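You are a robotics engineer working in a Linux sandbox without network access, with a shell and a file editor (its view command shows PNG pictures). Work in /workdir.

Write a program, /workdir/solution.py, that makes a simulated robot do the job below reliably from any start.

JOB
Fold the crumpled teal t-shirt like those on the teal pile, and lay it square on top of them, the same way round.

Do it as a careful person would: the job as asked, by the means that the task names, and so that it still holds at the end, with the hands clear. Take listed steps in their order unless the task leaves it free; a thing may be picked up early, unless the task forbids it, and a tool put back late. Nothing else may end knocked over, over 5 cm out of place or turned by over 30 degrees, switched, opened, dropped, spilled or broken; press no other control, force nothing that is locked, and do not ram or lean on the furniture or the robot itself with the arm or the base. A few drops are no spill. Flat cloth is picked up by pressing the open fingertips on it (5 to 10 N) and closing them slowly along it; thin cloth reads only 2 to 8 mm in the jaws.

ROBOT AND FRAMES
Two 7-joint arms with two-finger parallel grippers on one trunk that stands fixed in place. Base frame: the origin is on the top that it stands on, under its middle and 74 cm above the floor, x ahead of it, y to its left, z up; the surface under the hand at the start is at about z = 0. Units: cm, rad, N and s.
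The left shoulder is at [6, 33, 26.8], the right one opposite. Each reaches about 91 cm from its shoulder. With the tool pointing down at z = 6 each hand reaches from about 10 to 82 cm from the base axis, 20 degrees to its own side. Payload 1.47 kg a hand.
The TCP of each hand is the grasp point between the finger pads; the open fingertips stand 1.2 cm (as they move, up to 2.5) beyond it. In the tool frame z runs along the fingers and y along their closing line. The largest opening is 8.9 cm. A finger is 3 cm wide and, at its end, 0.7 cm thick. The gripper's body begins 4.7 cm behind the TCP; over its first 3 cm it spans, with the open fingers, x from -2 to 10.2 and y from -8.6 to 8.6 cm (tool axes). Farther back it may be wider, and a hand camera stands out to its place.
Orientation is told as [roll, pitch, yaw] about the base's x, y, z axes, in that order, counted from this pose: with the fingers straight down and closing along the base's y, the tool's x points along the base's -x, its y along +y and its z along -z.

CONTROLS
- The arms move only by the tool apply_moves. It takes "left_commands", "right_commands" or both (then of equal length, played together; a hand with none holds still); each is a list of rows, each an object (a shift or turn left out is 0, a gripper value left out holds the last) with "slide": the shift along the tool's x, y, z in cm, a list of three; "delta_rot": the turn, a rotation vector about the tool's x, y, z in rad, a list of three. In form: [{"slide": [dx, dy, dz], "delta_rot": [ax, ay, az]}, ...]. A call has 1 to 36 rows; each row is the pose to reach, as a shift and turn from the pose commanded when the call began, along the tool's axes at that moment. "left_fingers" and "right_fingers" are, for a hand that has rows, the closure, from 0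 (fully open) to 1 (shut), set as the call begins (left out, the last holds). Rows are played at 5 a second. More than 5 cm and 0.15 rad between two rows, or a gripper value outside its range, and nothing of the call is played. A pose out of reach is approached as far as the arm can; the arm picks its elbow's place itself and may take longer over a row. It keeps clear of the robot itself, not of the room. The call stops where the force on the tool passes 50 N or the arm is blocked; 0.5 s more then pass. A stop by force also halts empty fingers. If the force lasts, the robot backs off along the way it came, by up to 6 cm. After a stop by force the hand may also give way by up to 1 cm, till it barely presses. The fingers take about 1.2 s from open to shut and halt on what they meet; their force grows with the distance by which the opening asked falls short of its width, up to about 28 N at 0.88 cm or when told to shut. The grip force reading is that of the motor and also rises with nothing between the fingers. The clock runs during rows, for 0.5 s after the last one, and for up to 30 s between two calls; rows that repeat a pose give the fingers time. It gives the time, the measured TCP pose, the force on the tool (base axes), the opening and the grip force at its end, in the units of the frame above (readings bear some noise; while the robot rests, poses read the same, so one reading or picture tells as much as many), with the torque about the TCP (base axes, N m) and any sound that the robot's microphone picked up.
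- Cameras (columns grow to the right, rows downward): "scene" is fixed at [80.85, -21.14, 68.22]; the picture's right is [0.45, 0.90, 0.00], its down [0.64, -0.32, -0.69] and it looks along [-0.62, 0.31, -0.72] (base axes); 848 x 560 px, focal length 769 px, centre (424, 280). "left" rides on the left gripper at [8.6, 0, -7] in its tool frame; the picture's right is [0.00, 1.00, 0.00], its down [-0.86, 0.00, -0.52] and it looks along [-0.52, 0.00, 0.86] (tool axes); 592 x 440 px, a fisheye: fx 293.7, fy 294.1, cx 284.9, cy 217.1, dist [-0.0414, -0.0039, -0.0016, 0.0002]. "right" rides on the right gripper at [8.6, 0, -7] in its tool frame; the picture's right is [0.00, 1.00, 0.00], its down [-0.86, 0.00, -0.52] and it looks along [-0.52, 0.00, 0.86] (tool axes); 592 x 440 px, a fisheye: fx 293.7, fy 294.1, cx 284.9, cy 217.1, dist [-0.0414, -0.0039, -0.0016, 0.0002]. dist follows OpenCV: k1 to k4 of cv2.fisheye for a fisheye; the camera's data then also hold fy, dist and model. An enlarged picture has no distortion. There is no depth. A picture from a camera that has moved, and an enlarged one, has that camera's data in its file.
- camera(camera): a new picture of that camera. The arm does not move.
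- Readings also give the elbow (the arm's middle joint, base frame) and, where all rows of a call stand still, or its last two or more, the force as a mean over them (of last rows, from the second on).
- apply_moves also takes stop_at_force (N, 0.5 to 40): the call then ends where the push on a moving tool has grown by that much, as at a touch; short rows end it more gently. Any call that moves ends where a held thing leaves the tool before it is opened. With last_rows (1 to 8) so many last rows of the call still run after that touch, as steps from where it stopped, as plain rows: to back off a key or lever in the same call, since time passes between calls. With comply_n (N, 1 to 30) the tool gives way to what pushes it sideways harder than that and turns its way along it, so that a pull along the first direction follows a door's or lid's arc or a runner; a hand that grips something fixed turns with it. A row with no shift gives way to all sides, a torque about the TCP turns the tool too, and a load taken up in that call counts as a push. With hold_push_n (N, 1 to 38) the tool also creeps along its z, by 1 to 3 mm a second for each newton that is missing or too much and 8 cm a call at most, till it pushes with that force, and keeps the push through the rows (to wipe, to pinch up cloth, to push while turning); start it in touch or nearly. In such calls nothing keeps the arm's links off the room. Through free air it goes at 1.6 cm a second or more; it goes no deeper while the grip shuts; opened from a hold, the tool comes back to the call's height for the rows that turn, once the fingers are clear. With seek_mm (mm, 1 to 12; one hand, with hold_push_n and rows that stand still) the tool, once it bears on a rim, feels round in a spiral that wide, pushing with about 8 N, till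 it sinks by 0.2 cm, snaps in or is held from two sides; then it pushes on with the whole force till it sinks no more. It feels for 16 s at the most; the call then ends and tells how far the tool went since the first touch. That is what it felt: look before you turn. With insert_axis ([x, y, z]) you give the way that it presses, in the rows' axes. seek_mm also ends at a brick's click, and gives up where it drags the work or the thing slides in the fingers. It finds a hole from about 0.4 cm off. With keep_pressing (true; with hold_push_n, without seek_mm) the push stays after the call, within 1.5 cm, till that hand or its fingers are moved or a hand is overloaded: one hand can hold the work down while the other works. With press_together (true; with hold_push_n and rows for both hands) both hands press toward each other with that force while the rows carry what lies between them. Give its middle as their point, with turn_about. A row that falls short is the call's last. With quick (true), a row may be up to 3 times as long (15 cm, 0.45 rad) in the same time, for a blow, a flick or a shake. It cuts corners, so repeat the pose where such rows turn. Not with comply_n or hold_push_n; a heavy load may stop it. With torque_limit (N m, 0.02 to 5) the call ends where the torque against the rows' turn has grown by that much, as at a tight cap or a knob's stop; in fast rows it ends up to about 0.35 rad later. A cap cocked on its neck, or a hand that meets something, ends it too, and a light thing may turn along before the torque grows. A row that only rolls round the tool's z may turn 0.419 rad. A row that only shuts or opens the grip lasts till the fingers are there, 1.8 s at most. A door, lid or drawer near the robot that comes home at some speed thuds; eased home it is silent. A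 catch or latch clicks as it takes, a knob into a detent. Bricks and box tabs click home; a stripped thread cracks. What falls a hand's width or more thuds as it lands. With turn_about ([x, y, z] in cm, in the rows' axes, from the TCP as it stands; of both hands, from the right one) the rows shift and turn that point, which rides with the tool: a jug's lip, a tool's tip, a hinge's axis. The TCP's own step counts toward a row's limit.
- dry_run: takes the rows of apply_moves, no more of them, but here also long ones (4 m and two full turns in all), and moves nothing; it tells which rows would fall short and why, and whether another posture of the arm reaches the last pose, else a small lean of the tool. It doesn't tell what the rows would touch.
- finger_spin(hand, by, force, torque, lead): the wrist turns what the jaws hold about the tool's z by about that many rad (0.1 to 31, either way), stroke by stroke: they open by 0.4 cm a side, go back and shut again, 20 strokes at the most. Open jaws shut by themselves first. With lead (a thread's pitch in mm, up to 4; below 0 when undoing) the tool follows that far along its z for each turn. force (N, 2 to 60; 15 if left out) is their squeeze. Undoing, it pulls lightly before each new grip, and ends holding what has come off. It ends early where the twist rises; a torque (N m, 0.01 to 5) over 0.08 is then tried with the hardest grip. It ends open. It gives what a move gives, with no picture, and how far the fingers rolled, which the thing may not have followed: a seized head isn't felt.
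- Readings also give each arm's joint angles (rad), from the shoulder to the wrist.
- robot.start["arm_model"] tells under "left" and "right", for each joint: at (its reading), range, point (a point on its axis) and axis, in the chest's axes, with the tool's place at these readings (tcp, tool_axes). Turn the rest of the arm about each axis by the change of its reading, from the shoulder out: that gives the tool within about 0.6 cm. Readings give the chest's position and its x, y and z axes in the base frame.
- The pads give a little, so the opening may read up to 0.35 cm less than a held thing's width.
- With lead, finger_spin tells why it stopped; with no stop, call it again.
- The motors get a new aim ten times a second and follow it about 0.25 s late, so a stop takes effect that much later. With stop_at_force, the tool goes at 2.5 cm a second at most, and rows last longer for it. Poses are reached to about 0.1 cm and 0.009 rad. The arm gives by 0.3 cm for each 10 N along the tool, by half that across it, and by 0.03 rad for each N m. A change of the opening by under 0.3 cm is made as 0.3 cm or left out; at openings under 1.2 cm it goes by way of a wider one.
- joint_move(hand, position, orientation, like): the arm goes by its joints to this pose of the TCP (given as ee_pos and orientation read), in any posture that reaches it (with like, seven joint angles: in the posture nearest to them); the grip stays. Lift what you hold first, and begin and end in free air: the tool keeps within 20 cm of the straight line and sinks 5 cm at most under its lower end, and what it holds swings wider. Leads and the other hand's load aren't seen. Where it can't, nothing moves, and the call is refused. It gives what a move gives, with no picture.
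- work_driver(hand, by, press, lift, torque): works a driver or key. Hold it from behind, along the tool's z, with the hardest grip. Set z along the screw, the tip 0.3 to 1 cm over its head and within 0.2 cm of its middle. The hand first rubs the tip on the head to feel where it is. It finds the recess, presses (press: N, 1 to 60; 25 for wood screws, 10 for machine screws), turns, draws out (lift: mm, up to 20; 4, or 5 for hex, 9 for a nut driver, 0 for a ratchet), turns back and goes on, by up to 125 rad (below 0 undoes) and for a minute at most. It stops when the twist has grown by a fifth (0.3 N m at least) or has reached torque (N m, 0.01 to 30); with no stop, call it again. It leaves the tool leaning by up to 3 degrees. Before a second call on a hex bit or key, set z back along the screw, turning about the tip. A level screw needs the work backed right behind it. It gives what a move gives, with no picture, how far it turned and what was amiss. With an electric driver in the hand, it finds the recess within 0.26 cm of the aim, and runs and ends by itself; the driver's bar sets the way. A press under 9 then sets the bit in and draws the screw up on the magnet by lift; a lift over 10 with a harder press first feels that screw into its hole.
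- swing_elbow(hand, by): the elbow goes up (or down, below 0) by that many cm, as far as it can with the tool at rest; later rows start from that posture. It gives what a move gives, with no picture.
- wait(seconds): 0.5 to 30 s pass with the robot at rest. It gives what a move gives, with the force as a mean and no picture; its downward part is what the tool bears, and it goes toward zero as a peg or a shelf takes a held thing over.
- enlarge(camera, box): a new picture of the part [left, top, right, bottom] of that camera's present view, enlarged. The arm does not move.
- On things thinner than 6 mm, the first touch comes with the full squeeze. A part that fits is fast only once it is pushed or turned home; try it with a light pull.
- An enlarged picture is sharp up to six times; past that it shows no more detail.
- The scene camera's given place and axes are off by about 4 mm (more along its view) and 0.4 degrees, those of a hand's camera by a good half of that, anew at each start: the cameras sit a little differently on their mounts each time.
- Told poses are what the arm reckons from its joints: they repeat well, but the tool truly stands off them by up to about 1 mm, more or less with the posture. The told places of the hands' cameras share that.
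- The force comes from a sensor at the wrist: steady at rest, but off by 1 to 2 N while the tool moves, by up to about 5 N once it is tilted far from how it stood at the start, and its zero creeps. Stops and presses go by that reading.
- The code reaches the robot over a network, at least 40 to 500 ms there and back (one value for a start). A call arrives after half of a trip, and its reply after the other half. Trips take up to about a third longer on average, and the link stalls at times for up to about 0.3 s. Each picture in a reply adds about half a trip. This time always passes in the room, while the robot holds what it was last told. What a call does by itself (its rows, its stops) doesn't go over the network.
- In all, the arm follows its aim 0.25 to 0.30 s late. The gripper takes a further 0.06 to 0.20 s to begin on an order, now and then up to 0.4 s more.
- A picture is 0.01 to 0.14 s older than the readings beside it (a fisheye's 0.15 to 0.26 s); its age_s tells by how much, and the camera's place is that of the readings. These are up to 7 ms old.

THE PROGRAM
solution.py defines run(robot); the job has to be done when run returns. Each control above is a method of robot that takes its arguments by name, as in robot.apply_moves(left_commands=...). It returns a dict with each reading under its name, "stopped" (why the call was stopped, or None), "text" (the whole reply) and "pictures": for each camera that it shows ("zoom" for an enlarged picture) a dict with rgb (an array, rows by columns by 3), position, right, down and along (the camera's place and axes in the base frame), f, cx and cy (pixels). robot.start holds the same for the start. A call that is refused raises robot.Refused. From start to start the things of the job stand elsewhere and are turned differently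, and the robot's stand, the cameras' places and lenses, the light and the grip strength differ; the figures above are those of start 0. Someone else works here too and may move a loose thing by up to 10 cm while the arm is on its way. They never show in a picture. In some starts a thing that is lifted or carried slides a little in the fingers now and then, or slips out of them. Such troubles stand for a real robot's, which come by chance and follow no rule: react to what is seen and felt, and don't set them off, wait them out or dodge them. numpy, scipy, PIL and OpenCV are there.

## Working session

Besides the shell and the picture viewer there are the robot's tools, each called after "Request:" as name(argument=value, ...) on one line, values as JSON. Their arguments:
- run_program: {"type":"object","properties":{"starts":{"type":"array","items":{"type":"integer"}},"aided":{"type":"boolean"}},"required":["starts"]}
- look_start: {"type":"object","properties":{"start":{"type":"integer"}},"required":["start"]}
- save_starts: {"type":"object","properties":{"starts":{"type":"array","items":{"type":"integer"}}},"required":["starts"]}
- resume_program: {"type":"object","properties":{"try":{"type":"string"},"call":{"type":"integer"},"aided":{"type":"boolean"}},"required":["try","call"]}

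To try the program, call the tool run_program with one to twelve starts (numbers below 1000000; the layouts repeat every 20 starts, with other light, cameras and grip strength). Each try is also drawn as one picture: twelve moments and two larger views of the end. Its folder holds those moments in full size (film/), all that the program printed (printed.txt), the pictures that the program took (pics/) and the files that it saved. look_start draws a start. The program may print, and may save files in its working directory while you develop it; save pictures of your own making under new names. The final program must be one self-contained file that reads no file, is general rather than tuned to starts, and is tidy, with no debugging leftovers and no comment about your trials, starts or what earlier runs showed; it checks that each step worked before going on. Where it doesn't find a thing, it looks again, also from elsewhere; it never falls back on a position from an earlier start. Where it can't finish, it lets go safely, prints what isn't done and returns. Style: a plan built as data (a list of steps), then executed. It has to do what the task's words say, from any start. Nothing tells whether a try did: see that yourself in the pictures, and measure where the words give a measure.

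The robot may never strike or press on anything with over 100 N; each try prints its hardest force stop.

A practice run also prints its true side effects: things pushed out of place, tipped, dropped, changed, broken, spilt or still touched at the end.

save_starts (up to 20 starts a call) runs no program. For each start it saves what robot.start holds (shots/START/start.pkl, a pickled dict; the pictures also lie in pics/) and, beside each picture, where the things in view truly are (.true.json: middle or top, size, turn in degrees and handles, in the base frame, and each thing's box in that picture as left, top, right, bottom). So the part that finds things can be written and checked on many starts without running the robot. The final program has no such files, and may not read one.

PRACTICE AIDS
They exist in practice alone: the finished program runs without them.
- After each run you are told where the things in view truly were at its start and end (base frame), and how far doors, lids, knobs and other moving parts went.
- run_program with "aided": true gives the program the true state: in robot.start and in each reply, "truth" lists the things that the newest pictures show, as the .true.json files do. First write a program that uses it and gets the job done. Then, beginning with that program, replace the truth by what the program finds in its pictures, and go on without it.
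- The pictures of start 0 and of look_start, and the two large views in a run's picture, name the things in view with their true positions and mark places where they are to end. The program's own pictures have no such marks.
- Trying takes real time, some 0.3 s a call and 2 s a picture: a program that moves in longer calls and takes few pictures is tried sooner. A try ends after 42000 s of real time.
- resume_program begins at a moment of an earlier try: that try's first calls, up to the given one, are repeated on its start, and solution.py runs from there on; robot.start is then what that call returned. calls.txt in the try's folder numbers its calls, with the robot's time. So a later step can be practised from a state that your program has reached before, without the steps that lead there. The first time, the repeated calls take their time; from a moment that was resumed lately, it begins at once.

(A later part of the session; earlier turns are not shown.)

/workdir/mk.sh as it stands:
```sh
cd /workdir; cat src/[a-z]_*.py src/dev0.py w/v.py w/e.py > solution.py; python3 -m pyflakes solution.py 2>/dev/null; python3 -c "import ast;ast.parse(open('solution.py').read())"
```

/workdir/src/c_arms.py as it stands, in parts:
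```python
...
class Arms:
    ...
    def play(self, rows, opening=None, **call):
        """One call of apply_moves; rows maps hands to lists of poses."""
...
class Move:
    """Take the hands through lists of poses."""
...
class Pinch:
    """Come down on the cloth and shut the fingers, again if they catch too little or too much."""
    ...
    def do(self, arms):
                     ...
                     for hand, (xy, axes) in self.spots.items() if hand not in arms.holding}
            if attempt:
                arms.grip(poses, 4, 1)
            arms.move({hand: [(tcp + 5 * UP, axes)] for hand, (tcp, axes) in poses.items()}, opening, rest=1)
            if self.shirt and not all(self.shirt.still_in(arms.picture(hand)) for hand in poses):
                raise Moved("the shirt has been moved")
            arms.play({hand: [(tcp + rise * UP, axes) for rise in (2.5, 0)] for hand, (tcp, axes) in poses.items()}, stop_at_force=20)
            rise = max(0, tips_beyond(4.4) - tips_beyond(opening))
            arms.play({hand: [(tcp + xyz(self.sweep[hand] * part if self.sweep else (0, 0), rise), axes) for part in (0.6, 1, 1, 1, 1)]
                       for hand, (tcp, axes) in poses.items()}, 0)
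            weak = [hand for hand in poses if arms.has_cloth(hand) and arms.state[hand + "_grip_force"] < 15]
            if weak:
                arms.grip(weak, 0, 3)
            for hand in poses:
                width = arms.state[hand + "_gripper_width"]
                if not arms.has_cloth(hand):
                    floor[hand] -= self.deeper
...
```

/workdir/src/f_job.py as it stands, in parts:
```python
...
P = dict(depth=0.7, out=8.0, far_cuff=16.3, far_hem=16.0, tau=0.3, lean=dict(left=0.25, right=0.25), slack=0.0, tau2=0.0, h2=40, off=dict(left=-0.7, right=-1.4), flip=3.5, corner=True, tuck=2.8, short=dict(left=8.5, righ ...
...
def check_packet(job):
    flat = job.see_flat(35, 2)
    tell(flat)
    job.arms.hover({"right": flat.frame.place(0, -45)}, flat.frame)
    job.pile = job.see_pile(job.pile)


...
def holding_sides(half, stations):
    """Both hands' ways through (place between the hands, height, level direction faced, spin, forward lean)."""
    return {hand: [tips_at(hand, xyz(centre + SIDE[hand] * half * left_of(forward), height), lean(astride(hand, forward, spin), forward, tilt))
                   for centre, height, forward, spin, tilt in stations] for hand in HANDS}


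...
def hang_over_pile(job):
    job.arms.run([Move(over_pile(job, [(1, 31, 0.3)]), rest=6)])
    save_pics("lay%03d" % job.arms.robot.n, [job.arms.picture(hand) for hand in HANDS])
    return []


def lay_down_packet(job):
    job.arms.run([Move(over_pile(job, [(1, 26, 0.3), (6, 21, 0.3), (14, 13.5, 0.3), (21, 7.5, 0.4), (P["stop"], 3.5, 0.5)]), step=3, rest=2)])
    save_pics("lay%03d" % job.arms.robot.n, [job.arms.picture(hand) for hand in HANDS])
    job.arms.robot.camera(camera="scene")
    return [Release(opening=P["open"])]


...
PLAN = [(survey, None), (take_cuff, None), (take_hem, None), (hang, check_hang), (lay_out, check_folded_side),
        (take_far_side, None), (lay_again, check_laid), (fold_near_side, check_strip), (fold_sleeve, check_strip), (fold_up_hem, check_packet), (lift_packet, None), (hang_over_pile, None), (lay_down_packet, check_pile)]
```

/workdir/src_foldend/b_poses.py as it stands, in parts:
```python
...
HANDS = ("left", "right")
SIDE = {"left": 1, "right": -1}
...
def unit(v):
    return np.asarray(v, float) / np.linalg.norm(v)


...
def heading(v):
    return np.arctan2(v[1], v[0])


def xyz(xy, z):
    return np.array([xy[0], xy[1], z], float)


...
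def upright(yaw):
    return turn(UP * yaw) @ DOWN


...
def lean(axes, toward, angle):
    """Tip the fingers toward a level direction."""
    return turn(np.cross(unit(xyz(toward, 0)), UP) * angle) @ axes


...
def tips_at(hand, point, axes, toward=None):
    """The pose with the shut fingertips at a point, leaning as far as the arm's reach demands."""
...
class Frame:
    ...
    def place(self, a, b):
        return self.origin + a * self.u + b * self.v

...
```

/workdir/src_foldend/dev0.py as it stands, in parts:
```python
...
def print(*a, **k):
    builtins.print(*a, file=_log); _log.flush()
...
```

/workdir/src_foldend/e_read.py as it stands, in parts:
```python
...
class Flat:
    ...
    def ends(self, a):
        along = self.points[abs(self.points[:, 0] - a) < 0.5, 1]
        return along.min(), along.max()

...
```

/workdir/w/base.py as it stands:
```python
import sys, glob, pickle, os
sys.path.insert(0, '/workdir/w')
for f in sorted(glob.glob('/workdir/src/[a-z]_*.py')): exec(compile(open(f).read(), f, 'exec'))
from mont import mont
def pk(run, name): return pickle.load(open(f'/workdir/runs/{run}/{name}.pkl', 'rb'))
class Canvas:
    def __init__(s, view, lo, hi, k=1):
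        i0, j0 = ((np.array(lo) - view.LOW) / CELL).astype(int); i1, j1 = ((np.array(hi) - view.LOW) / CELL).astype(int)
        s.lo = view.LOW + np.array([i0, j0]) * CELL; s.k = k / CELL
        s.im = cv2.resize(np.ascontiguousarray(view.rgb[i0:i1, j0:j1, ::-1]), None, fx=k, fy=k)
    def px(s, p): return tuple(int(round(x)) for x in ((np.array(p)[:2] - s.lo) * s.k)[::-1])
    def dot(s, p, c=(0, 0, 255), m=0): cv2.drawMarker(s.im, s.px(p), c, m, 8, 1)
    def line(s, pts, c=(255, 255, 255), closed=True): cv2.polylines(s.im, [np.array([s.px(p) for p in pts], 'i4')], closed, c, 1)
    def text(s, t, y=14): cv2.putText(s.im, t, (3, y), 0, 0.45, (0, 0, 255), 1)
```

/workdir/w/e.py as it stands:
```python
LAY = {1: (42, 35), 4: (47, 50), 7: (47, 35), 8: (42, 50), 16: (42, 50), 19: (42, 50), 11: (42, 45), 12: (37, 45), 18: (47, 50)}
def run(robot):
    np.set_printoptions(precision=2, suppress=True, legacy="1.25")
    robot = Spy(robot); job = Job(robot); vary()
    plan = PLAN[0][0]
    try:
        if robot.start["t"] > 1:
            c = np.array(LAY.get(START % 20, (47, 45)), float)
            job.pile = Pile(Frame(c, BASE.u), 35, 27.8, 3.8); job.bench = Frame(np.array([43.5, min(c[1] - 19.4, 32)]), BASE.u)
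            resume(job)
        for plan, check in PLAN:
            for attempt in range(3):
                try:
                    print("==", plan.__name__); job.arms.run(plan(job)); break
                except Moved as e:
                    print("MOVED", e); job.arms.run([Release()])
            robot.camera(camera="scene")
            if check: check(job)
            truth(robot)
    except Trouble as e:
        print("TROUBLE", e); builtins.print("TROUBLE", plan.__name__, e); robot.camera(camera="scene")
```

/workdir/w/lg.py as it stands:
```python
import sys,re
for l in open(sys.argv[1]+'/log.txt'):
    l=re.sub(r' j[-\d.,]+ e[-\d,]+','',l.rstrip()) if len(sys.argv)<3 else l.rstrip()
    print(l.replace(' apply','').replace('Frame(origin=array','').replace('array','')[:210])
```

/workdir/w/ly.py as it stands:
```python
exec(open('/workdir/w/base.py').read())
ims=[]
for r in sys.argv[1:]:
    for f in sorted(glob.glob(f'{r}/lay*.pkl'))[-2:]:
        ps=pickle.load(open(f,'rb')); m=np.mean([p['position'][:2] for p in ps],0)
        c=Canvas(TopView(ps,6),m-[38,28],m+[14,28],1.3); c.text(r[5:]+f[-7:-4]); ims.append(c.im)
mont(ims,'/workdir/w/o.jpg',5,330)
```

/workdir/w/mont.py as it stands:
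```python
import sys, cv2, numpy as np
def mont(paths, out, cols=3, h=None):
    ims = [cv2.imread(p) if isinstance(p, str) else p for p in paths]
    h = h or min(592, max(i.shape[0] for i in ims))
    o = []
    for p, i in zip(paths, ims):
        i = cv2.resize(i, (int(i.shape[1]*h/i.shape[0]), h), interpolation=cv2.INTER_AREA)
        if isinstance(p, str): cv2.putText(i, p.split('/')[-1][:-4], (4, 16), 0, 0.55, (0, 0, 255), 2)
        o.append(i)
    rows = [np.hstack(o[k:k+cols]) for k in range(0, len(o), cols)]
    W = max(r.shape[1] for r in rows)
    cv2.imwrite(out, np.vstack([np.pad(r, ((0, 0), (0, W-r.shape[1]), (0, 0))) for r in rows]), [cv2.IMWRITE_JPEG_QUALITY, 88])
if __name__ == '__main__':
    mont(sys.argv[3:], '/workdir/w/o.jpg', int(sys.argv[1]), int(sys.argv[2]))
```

View /workdir/w/o.jpg

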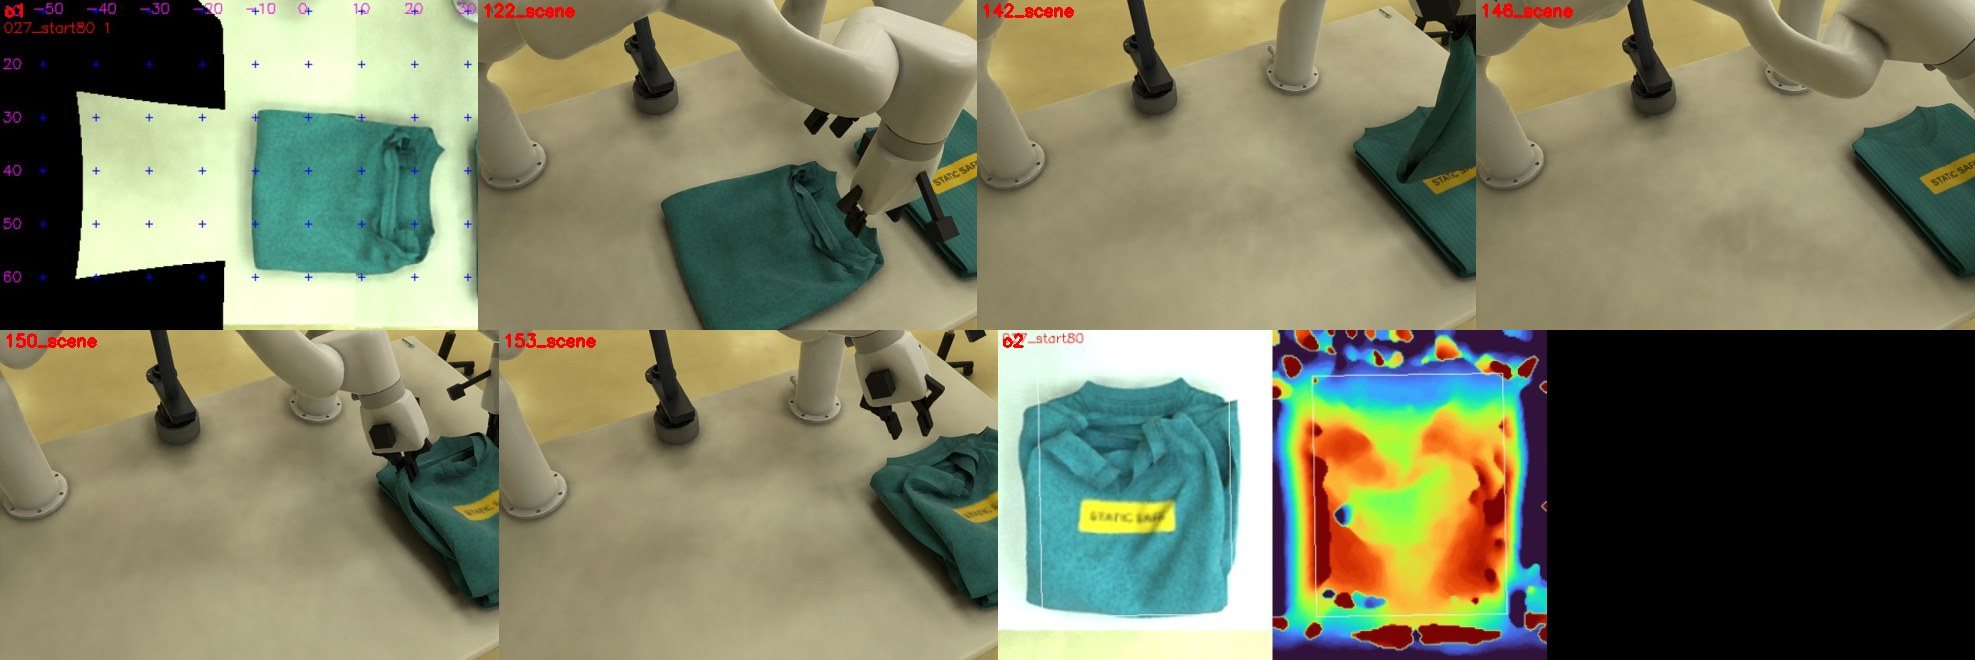

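```bash
cd /workdir && for r in runs/022_start* runs/021_start7*; do echo -n "${r#runs/} "; grep -h "^pile" $r/log.txt | sed 's/array//g; s/Frame//g; s/, label.*//; s/ bench.*//' | sed -E 's/([0-9]\.[0-9]{2})[0-9]+/\1/g' | tr -d '\n'; grep -h TRUTH $r/log.txt | head -1 | sed 's/.*pile//'; done; cat start0/pics/000_scene.json | head -c 600
```

```text
022_start79 pile Pile(frame=(origin=([42.4, 50. ]), u=([1., 0.])), length=35.19, width=28.0, top=3.2) ([42.0, 49.9, 2.9], 91.0)
022_start80 pile Pile(frame=(origin=([47.32, 45.04]), u=([1.  , 0.01])), length=35.26, width=28.23, top=3.6) ([47.0, 45.0, 2.9], 91.0)
022_start81 pile Pile(frame=(origin=([42.3, 35.3]), u=([1., 0.])), length=35.39, width=28.19, top=3.2) ([42.0, 34.9, 2.9], 91.0)
022_start82 pile Pile(frame=(origin=([47.3, 45.1]), u=([1., 0.])), length=35.39, width=28.19, top=3.2) ([47.0, 45.0, 2.9], 91.0)
022_start83 pile Pile(frame=(origin=([47.7, 44.9]), u=([1., 0.])), length=35.39, width=28.19, top=3.4) ([47.0, 45.0, 2.9], 91.0)
022_start84 pile Pile(frame=(origin=([47.4, 50. ]), u=([1., 0.])), length=35.19, width=28.0, top=3.4) ([47.0, 50.0, 2.9], 91.0)
022_start86 pile Pile(frame=(origin=([47.7, 44.7]), u=([1., 0.])), length=35.79, width=28.59, top=3.0) ([47.0, 44.9, 2.9], 91.0)
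022_start87 pile Pile(frame=(origin=([47.1, 35.1]), u=([1., 0.])), length=35.39, width=28.19, top=3.6) ([47.0, 34.9, 2.9], 91.0)
022_start88 pile Pile(frame=(origin=([42., 50.]), u=([1., 0.])), length=35.59, width=28.39, top=3.2) ([42.0, 49.9, 2.9], 91.0)
022_start89 pile Pile(frame=(origin=([47.52, 45.16]), u=([1.  , 0.02])), length=35.65, width=28.47, top=3.2) ([47.0, 45.0, 2.9], 91.0)
022_start91 pile Pile(frame=(origin=([42., 45.]), u=([1., 0.])), length=35.19, width=28.0, top=3.6) ([42.0, 44.9, 2.9], 91.0)
022_start92 pile Pile(frame=(origin=([37.6, 44.8]), u=([1., 0.])), length=35.60, width=28.40, top=3.0) ([37.0, 44.9, 2.9], 91.0)
021_start71 pile Pile(frame=(origin=([42.7, 45. ]), u=([ 1., -0.])), length=34.99, width=27.99, top=3.8) ([42.0, 44.9, 2.9], 91.0)
021_start72 pile Pile(frame=(origin=([37.4, 45.2]), u=([1., 0.])), length=35.59, width=28.40, top=3.4) ([37.0, 44.9, 2.9], 91.0)
021_start73 pile Pile(frame=(origin=([46.9, 44.9]), u=([1., 0.])), length=35.39, width=28.19, top=3.4) ([47.0, 44.9, 2.9], 91.0)
021_start74 pile Pile(frame=(origin=([47.7, 44.7]), u=([1., 0.])), length=35.40, width=28.19, top=3.4) ([47.0, 45.0, 2.9], 91.0)
021_start75 pile Pile(frame=(origin=([47.2, 45.1]), u=([1., 0.])), length=35.19, width=28.19, top=3.6) ([47.0, 45.0, 2.9], 91.0)
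021_start76 pile Pile(frame=(origin=([42.6, 49.9]), u=([1., 0.])), length=35.60, width=28.19, top=3.4) ([42.0, 49.9, 2.9], 91.0)
021_start78 pile Pile(frame=(origin=([47.4, 49.9]), u=([1., 0.])), length=35.19, width=28.19, top=3.6) ([47.0, 50.0, 2.9], 91.0)
{"position": [80.85, -21.14, 68.22], "right": [0.4462, 0.895, 0.0], "down": [0.6436, -0.3208, -0.6949], "along": [-0.6219, 0.31, -0.7191], "f": 769.3, "cx": 424.0, "cy": 280.0, "age_s": 0.068}
```

View /workdir/runs/022_start86/film.png

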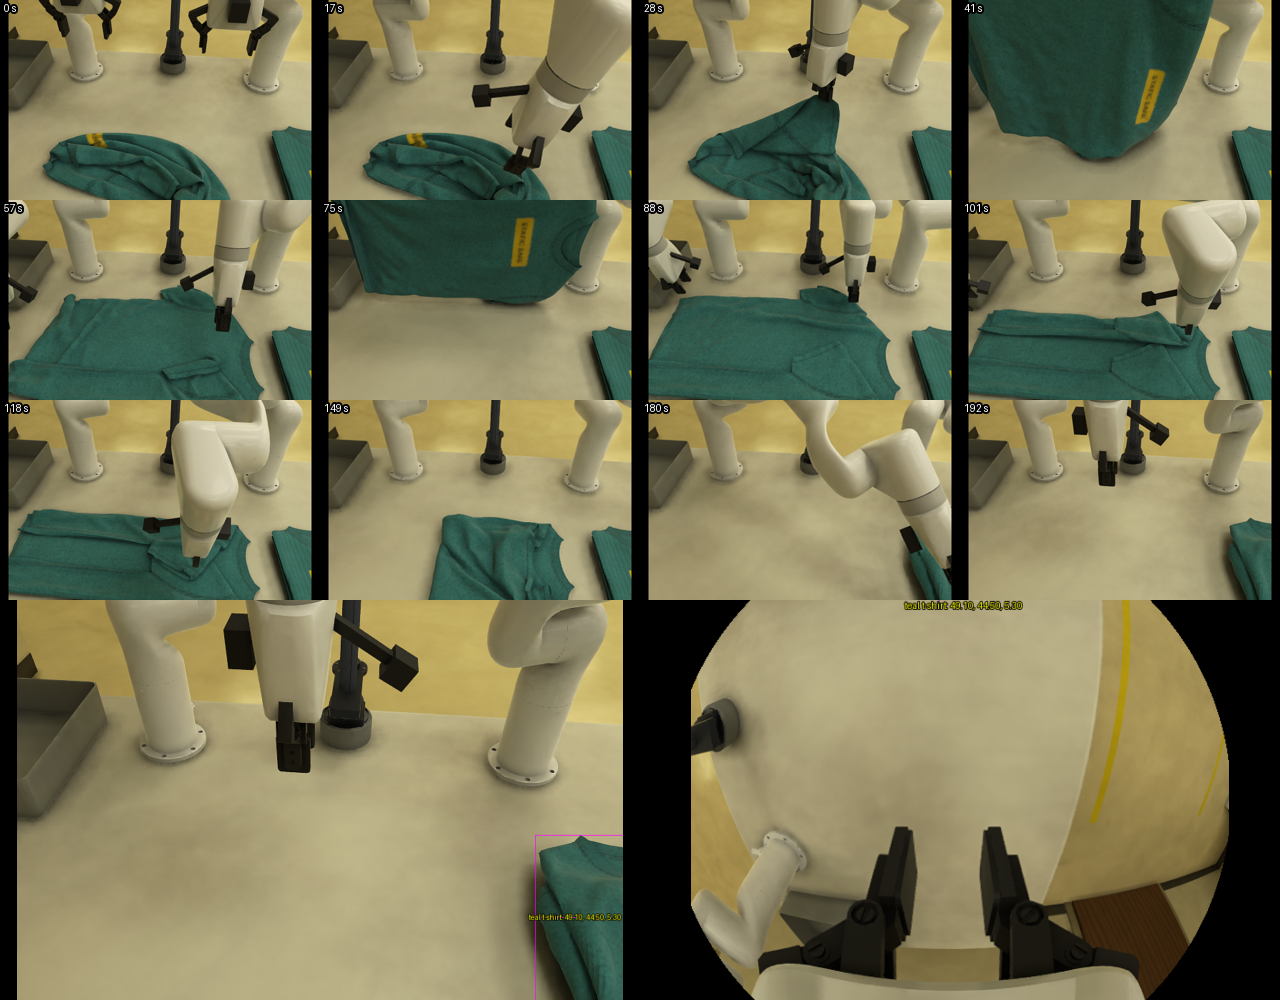

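```bash
cd /workdir && cat > w/v.py <<'E'
def astride(hand, forward, spin=0):
    return upright(heading(forward) + np.pi / 2)
def lift_packet(job):
    flat, pile = job.flat, job.pile
    frame = flat.frame
    collar = flat.collar()
    u, v = pile.frame.u, frame.v
    places = {}
    for hand in HANDS:
        a = collar - SIDE[hand] * 10.7
        places[hand] = frame.place(a, flat.ends(a + SIDE[hand])[1] + 0.8 - P["jaw"] / 2)
    sweep = {hand: -P["sweep"] * v for hand in HANDS}
    middle = sum(places.values()) / 2 - P["sweep"] * v
    job.half = np.linalg.norm(places["right"] - places["left"]) / 2
    job.aside = 0
    print(places)
    above = pile.frame.place(0, -3)
    stations = [(middle - 2 * v, 10, v, 0, 0), (middle - 10 * v, 24, v, 0, 0), (middle - 12 * v + 3 * u, 35, unit(3 * v + u), 0, 0),
                ((middle + above) / 2 + 2 * u, 38, unit(v + 3 * u), 0, 0), (above, 38, u, 0, 0.2)]
    return [Move({"left": [tips_at("left", xyz(places["left"] + 6 * u, 24), upright(heading(v) + 0.8))],
                  "right": [tips_at("right", xyz(places["right"] - 10 * v + 4 * u, 24), upright(heading(v) - 2.4 - np.pi / 2))]}, P["jaw"]),
            Pinch({hand: (places[hand], lean(astride(hand, v), -v, 0.13)) for hand in HANDS}, P["jaw"], 0.0, sweep=sweep, shirt=job.flat.blob),
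            Move({hand: way[:1] for hand, way in holding_sides(job.half, stations).items()}),
            Move(holding_sides(job.half, stations[1:]), rest=3)]
def vary():
    del PLAN[:10]
    PLAN[0] = (lift_packet, None)
    P.update(jaw=8.0, sweep=1.5, stop=27)
def resume(job):
    check_packet(job)
E
sh mk.sh; sed -n 99,103p runs/027_start80/calls.txt
```

```text
99 136.1 s apply_moves
100 137.7 s apply_moves
101 137.8 s camera
102 141.2 s apply_moves
103 141.3 s camera
```

Request:
resume_program(try="runs/027_start80", call=101, aided=true)

```text
start 80: the program ran to its end; ended at 190 s after 34 calls; force stops 0; side effects: none; picture: runs/028_start80/film.png
truly, at the start (base frame, cm): teal t-shirt middle [47.2, 4.0, 2.0], its own corners (two of the hem, then the upper outer ends) [[60.3, 6.1, 0.2], [56.1, 9.0, 0.2], [55.6, 5.8, 0.5], [50.9, 10.1, 6.8]], the middle of its top edge [44.0, -20.5, 0.8], 26% lying open; folded teal t-shirt middle [47.0, 45.0, 2.9], turned 91.0 degrees; folded teal t-shirt middle [46.4, 45.7, 0.9], turned 89.0 degrees
truly, at the end (base frame, cm): teal t-shirt middle [49.9, 45.3, 5.7], its own corners (two of the hem, then the upper outer ends) [[34.8, 35.9, 5.7], [34.9, 52.6, 5.6], [48.5, 42.9, 4.4], [46.6, 49.9, 6.0]], the middle of its top edge [34.8, 45.3, 4.7], 24% lying open; folded teal t-shirt middle [47.0, 45.0, 2.9], turned 91.0 degrees; folded teal t-shirt middle [46.4, 45.7, 0.9], turned 89.0 degrees
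```

```bash
cd /workdir; python3 w/lg.py runs/028_start80 | grep -v "joint" | sed -n 7,26p;  tail -2 runs/028_start80/log.txt | cut -c1-200; python3 w/pv.py h runs/028_start80; cp w/o.jpg w/o2.jpg; python3 w/ly.py runs/028_start80; cp w/o.jpg w/o1.jpg; python3 w/mont.py 3 330 $(ls runs/028_start80/pics/*scene.png | tail -5 | sed -n '1p;3,4p') w/o1.jpg w/o2.jpg
```

```text
{'left': ([33.17, 20.41]), 'right': ([54.56, 19.19])}
#10 t=153 39.4,20.4,26.7 o0.00,0.01,2.36 F-0.1,0.2,0.2 w8.02 g0 | 58.2,9.1,26.5 o0.00,0.07,-2.41 F0.4,-0.2,-0.1 w8.02 g0
#11 t=156 33.1,20.5,7.1 o0.13,0.00,3.14 F0.0,0.0,0.0 w8.02 g0 | 54.2,19.3,7.3 o0.13,0.24,3.13 F0.3,0.0,-0.3 w8.02 g0
#14 t=159 33.2,20.6,2.2 o0.13,-0.00,3.14 F0.1,0.3,2.1 w8.06 g1 | 54.2,19.4,2.4 o0.13,0.24,3.13 F0.6,-0.1,1.7 w8.02 g0
#15 t=162 33.5,18.9,3.3 o0.13,0.01,3.13 F1.4,-1.6,9.1 w0.95 g27 | 54.3,18.0,3.6 o0.12,0.24,3.14 F-1.1,-1.5,7.7 w0.8 g25
#16 t=164 33.0,16.6,12.0 o-0.00,-0.01,3.14 F0.4,-0.1,-0.5 w0.87 g26 | 54.5,16.3,11.9 o0.00,-0.00,3.13 F0.0,-0.3,-1.1 w0.68 g21
#17 t=169 46.9,52.5,40.5 o-0.19,-0.00,1.57 F0.0,-0.4,-0.5 w0.87 g25 | 46.1,30.4,40.0 o-0.49,-0.41,1.63 F0.8,0.1,-1.4 w0.68 g22
   TRUTH  [[46.5, 33.1, 40.5], [47.1, 49.0, 39.9], [44.6, 39.7, 26.1], [48.8, 47.5, 28.7]] neck [48.3, 42.3, 39.8] open 0.07 top 41.9 pile ([47.0, 45.0, 2.9], 91.0)
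== hang_over_pile
#19 t=173 61.1,55.7,37.1 o-0.30,0.00,1.57 F-0.1,-1.0,-0.5 w0.87 g25 | 60.0,32.9,35.7 o-0.94,-0.62,1.77 F1.2,0.5,-1.2 w0.68 g21
   TRUTH  [[60.4, 35.5, 37.0], [61.3, 52.1, 36.4], [58.9, 42.9, 22.6], [63.8, 49.9, 25.6]] neck [62.2, 45.0, 36.6] open 0.07 top 38.6 pile ([47.0, 45.0, 2.9], 91.0)
== lay_down_packet
#23 t=177 36.8,55.7,9.4 o-0.50,0.00,1.57 F0.5,-0.4,0.4 w0.87 g25 | 36.8,34.1,9.4 o-0.50,0.00,1.57 F1.1,-0.1,-0.1 w0.68 g20
#27 t=180 36.8,55.7,9.3 o-0.50,-0.01,1.57 F-0.1,0.2,0.1 w4.48 g0 | 36.8,34.2,9.4 o-0.50,0.00,1.57 F0.6,-0.3,-0.5 w4.48 g0
#28 t=181 34.8,55.8,20.9 o-0.50,-0.00,1.57 F0.1,-0.3,-0.1 w4.48 g0 | 34.8,34.1,20.9 o-0.50,0.00,1.57 F0.6,-0.3,-0.1 w4.48 g0
#30 t=187 34.8,55.8,20.9 o-0.50,-0.00,1.57 F0.0,0.0,-0.2 w4.48 g0 | 45.6,-2.3,31.9 o-0.00,0.00,-1.57 F0.8,0.1,-0.6 w4.48 g0
#31 t=189 42.4,54.5,38.0 o-0.00,0.35,1.57 F0.1,0.0,-0.1 w8.89 g0 | 45.6,-2.4,32.0 o-0.00,0.00,-1.57 F0.6,-0.3,-0.5 w4.48 g0
#33 t=190 52.3,54.8,38.0 o-0.00,0.35,1.57 F0.2,0.2,-0.3 w8.89 g0 | 45.6,-2.4,32.0 o-0.00,0.00,-1.57 F0.5,-0.4,-0.5 w4.48 g0
end Pile(frame=([47.58, 44.55]), u=([1.  , 0.03])), length=33.975779354893454, width=28.80556152919754, top=6.2, label=([50.28, 44.63]), u=([1.  , 0.04])))
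   TRUTH  [[34.8, 35.9, 5.7], [34.9, 52.6, 5.6], [48.5, 42.9, 4.4], [46.6, 49.9, 6.0]] neck [34.8, 45.3, 4.7] open 0.24 top 9.6 pile ([47.0, 45.0, 2.9], 91.0)
end Pile(frame=Frame(origin=array([47.58, 44.55]), u=array([1.  , 0.03])), length=33.975779354893454, width=28.80556152919754, top=6.2, label=Frame(origin=array([50.28, 44.63]), u=array([1.  , 0.04]))
   TRUTH  [[34.8, 35.9, 5.7], [34.9, 52.6, 5.6], [48.5, 42.9, 4.4], [46.6, 49.9, 6.0]] neck [34.8, 45.3, 4.7] open 0.24 top 9.6 pile ([47.0, 45.0, 2.9], 91.0)
```

View /workdir/w/o.jpg

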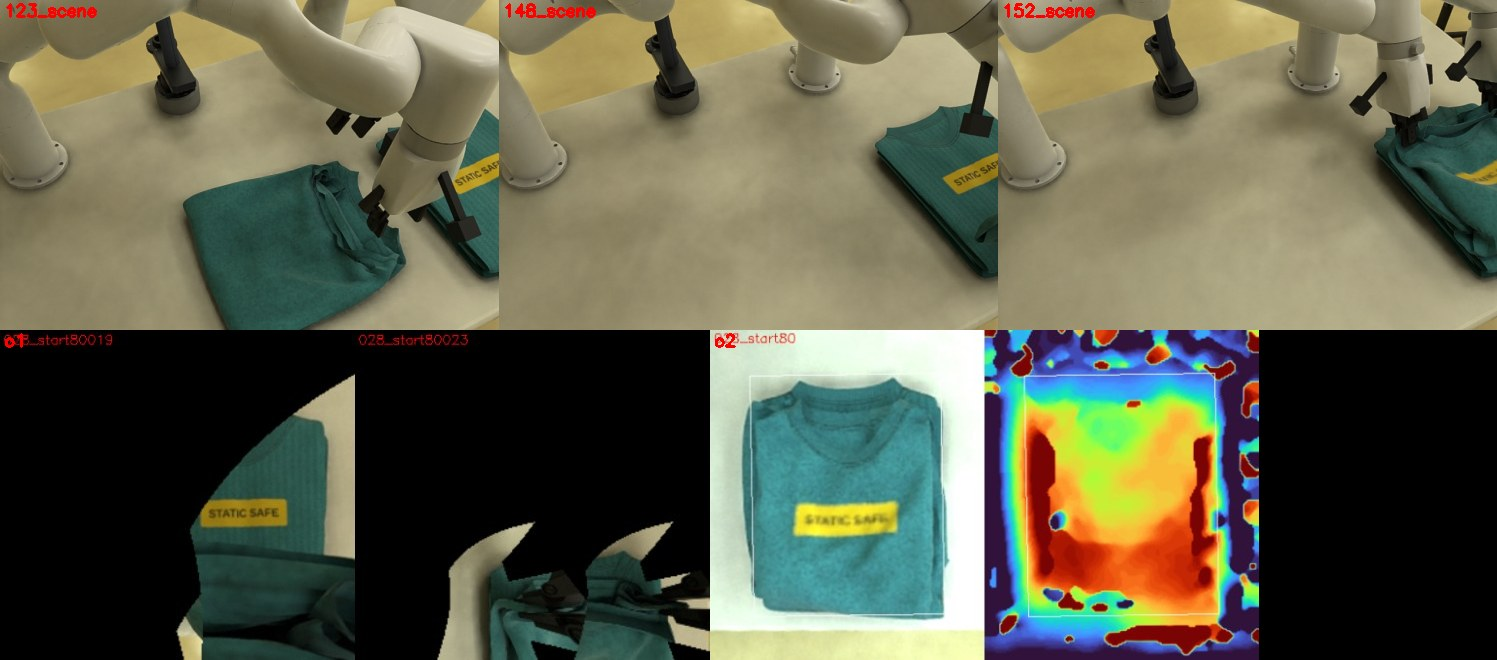

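```bash
cd /workdir && python3 - <<'E'
s=open('src/c_arms.py').read()
old=s[s.index("            arms.play({hand: [(tcp + xyz(self.sweep"):s.index("            weak = ")]
new='''            closing = np.minimum(np.arange(1, opening * 0.67 + 3) / (opening * 0.67), 1)
            arms.play({hand: [(tcp + xyz(self.sweep[hand] * part if self.sweep else (0, 0), rise * min(1, 2 * part)), axes) for part in closing]
                       for hand, (tcp, axes) in poses.items()}, 0)
'''
s=s.replace(old,new); open('src/c_arms.py','w').write(s)
s=open('src/f_job.py').read()
s=s.replace('[(1, 26, 0.3), (6, 21, 0.3), (14, 13.5, 0.3), (21, 7.5, 0.4), (P["stop"], 3.5, 0.5)]','[(0, 26, 0.3), (5, 23, 0.3), (12, 18, 0.3), (20, 11.5, 0.3), (26, 6.5, 0.4), (P["stop"], 3.2, 0.55)]').replace("[(1, 31, 0.3)]","[(0, 30, 0.3)]")
open('src/f_job.py','w').write(s)
E
sed -i 's/sweep=1.5, stop=27/sweep=3.5, stop=29.5/' w/v.py; sh mk.sh
```

```text
(no output)
```

Request:
resume_program(try="runs/027_start80", call=101, aided=true)

```text
start 80: the program ran to its end; ended at 188 s after 36 calls; force stops 0; side effects: none; picture: runs/029_start80/film.png
truly, at the start (base frame, cm): teal t-shirt middle [47.2, 4.0, 2.0], its own corners (two of the hem, then the upper outer ends) [[60.3, 6.1, 0.2], [56.1, 9.0, 0.2], [55.6, 5.8, 0.5], [50.9, 10.1, 6.8]], the middle of its top edge [44.0, -20.5, 0.8], 26% lying open; folded teal t-shirt middle [47.0, 45.0, 2.9], turned 91.0 degrees; folded teal t-shirt middle [46.4, 45.7, 0.9], turned 89.0 degrees
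truly, at the end (base frame, cm): teal t-shirt middle [47.8, 44.9, 5.5], its own corners (two of the hem, then the upper outer ends) [[32.2, 36.4, 6.0], [32.8, 52.7, 6.0], [45.2, 41.8, 4.4], [44.4, 50.3, 6.2]], the middle of its top edge [32.1, 45.6, 5.1], 26% lying open; folded teal t-shirt middle [47.0, 45.0, 2.9], turned 91.0 degrees; folded teal t-shirt middle [46.4, 45.7, 0.9], turned 89.0 degrees
TROUBLE lay_down_packet a pose is out of reach
```

```bash
cd /workdir && python3 w/lg.py runs/029_start80 j | grep -v "joint" | sed -n '11,14p;18,40p' | cut -c1-260;  ls runs/029_start80/pics | tr '\n' ' '; python3 w/mont.py 3 330 $(ls runs/029_start80/pics/*scene.png | tail -3) $(ls runs/029_start80/film/* | tail -2)
```

```text
#15 t=162 33.4,16.9,3.3 o0.13,0.01,3.13 F0.4,-0.9,9.9 w0.95 g26 j0.6,-0.1,-0.1,2.8,0.3,0.3,0.2 e9,32,56 | 54.1,15.9,3.5 o0.12,0.24,3.13 F-0.5,-0.9,6.9 w0.76 g20 j1.4,1.2,-0.9,1.2,0.7,1.0,0.6 e15,-6,35
#16 t=164 32.9,14.7,12.0 o0.00,-0.01,3.13 F0.5,-0.1,-0.6 w0.87 g24 j0.6,-0.3,0.0,2.7,0.0,0.8,0.6 e2,35,56 | 54.4,14.2,12.1 o0.00,0.00,3.13 F-0.1,0.2,-0.7 w0.72 g17 j1.2,1.0,-0.9,1.1,0.7,1.3,0.5 e19,-9,39
#17 t=169 46.7,52.5,40.6 o-0.20,-0.00,1.58 F-0.5,-0.5,-0.7 w0.87 g23 j0.6,-0.4,-0.9,1.8,-0.3,1.4,-1.8 e2,41,55 | 46.2,30.1,40.0 o-0.48,-0.42,1.63 F0.2,0.2,-1.0 w0.72 g18 j1.6,0.9,-1.3,1.0,0.8,1.1,2.3 e10,-9,44
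   TRUTH  [[46.5, 33.1, 40.4], [46.7, 49.5, 40.1], [45.3, 38.7, 27.3], [48.2, 47.4, 28.9]] neck [48.0, 42.1, 39.5] open 0.07 top 42.1 pile ([47.0, 45.0, 2.9], 91.0)
== lay_down_packet
#23 t=177 34.1,55.7,8.7 o-0.55,-0.00,1.57 F0.9,-0.4,0.3 w0.87 g23 j0.3,-0.5,-1.4,2.9,-0.5,0.1,-2.2 e-6,42,52 | 34.3,34.2,8.7 o-0.56,0.00,1.57 F0.9,0.0,-0.4 w0.72 g18 j1.8,1.3,-1.0,1.0,0.5,1.0,2.7 e4,-4,33
#27 t=180 34.1,55.7,8.8 o-0.55,-0.00,1.57 F0.0,0.0,0.3 w4.48 g0 j0.3,-0.5,-1.4,2.9,-0.5,0.1,-2.2 e-6,42,52 | 34.3,34.2,8.7 o-0.56,0.01,1.57 F0.6,-0.2,-0.8 w4.52 g0 j1.8,1.3,-1.0,1.0,0.5,1.0,2.7 e4,-4,33
#28 t=182 32.0,55.7,20.2 o-0.55,-0.00,1.57 F-0.1,0.0,0.4 w4.48 g0 j0.1,-1.1,-1.0,2.8,-0.7,0.8,-1.9 e-19,39,42 | 32.2,34.1,20.1 o-0.56,0.00,1.57 F0.4,0.0,-0.4 w4.52 g0 j1.8,1.1,-1.1,0.9,0.4,1.2,2.7 e4,-5,37
#30 t=184 32.0,55.7,20.2 o-0.55,-0.00,1.57 F0.0,-0.1,0.2 w4.48 g0 j0.1,-1.1,-1.0,2.8,-0.7,0.8,-1.9 e-19,39,42 | 35.6,24.9,23.1 o-0.47,-0.20,0.79 F0.5,-0.1,-0.4 w4.52 g0 j1.8,1.5,-2.1,1.0,1.3,1.8,3.1 e3,-4,30 ri
#31 t=185 32.0,55.7,20.2 o-0.55,-0.00,1.57 F0.1,0.3,0.1 w4.48 g0 j0.1,-1.1,-1.0,2.8,-0.7,0.8,-1.9 e-19,39,42 | 35.6,24.9,23.1 o-0.47,-0.19,0.79 F0.3,0.0,-0.4 w4.52 g0 j1.8,1.5,-2.1,1.0,1.3,1.8,3.1 e3,-4,30 righ
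#32 t=186 32.0,55.7,20.2 o-0.55,-0.00,1.57 F0.0,-0.1,0.3 w4.48 g0 j0.1,-1.1,-1.0,2.8,-0.7,0.8,-1.9 e-19,39,42 | 35.6,24.9,23.1 o-0.47,-0.19,0.79 F0.5,-0.1,-0.5 w4.52 g0 j1.8,1.5,-2.1,1.0,1.3,1.8,3.1 e3,-4,30 ri
#33 t=186 32.0,55.7,20.2 o-0.55,-0.00,1.57 F0.2,0.3,0.2 w4.48 g0 j0.1,-1.1,-1.0,2.8,-0.7,0.8,-1.9 e-19,39,42 | 35.6,24.9,23.1 o-0.47,-0.19,0.79 F0.1,-0.1,-0.4 w4.52 g0 j1.8,1.5,-2.1,1.0,1.3,1.8,3.1 e3,-4,30 rig
#34 t=187 32.0,55.7,20.2 o-0.55,-0.00,1.57 F0.3,0.1,0.2 w4.48 g0 j0.1,-1.1,-1.0,2.8,-0.7,0.8,-1.9 e-19,39,42 | 35.6,24.9,23.1 o-0.47,-0.19,0.79 F0.1,-0.2,-0.3 w4.52 g0 j1.8,1.5,-2.1,1.0,1.3,1.8,3.1 e3,-4,30 rig
#35 t=188 32.0,55.7,20.2 o-0.55,-0.00,1.57 F0.0,0.0,0.0 w4.48 g0 j0.1,-1.1,-1.0,2.8,-0.7,0.8,-1.9 e-19,39,42 | 35.6,24.9,23.1 o-0.47,-0.19,0.79 F0.1,0.2,-0.3 w4.52 g0 j1.8,1.5,-2.1,1.0,1.3,1.8,3.1 e3,-4,30 righ
TROUBLE a pose is out of reach
124_scene.json 124_scene.png 126_left.json 126_left.png 127_right.json 127_right.png 131_left.json 131_left.png 134_left.json 134_left.png 138_left.json 138_left.png 139_right.json 139_right.png 145_scene.json 145_scene.png 147_left.json 147_left.png 148_right.json 148_right.png 149_scene.json 149_scene.png 151_left.json 151_left.png 152_right.json 152_right.png 153_scene.json 153_scene.png 156_scene.json 156_scene.png 163_scene.json 163_scene.png 
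```

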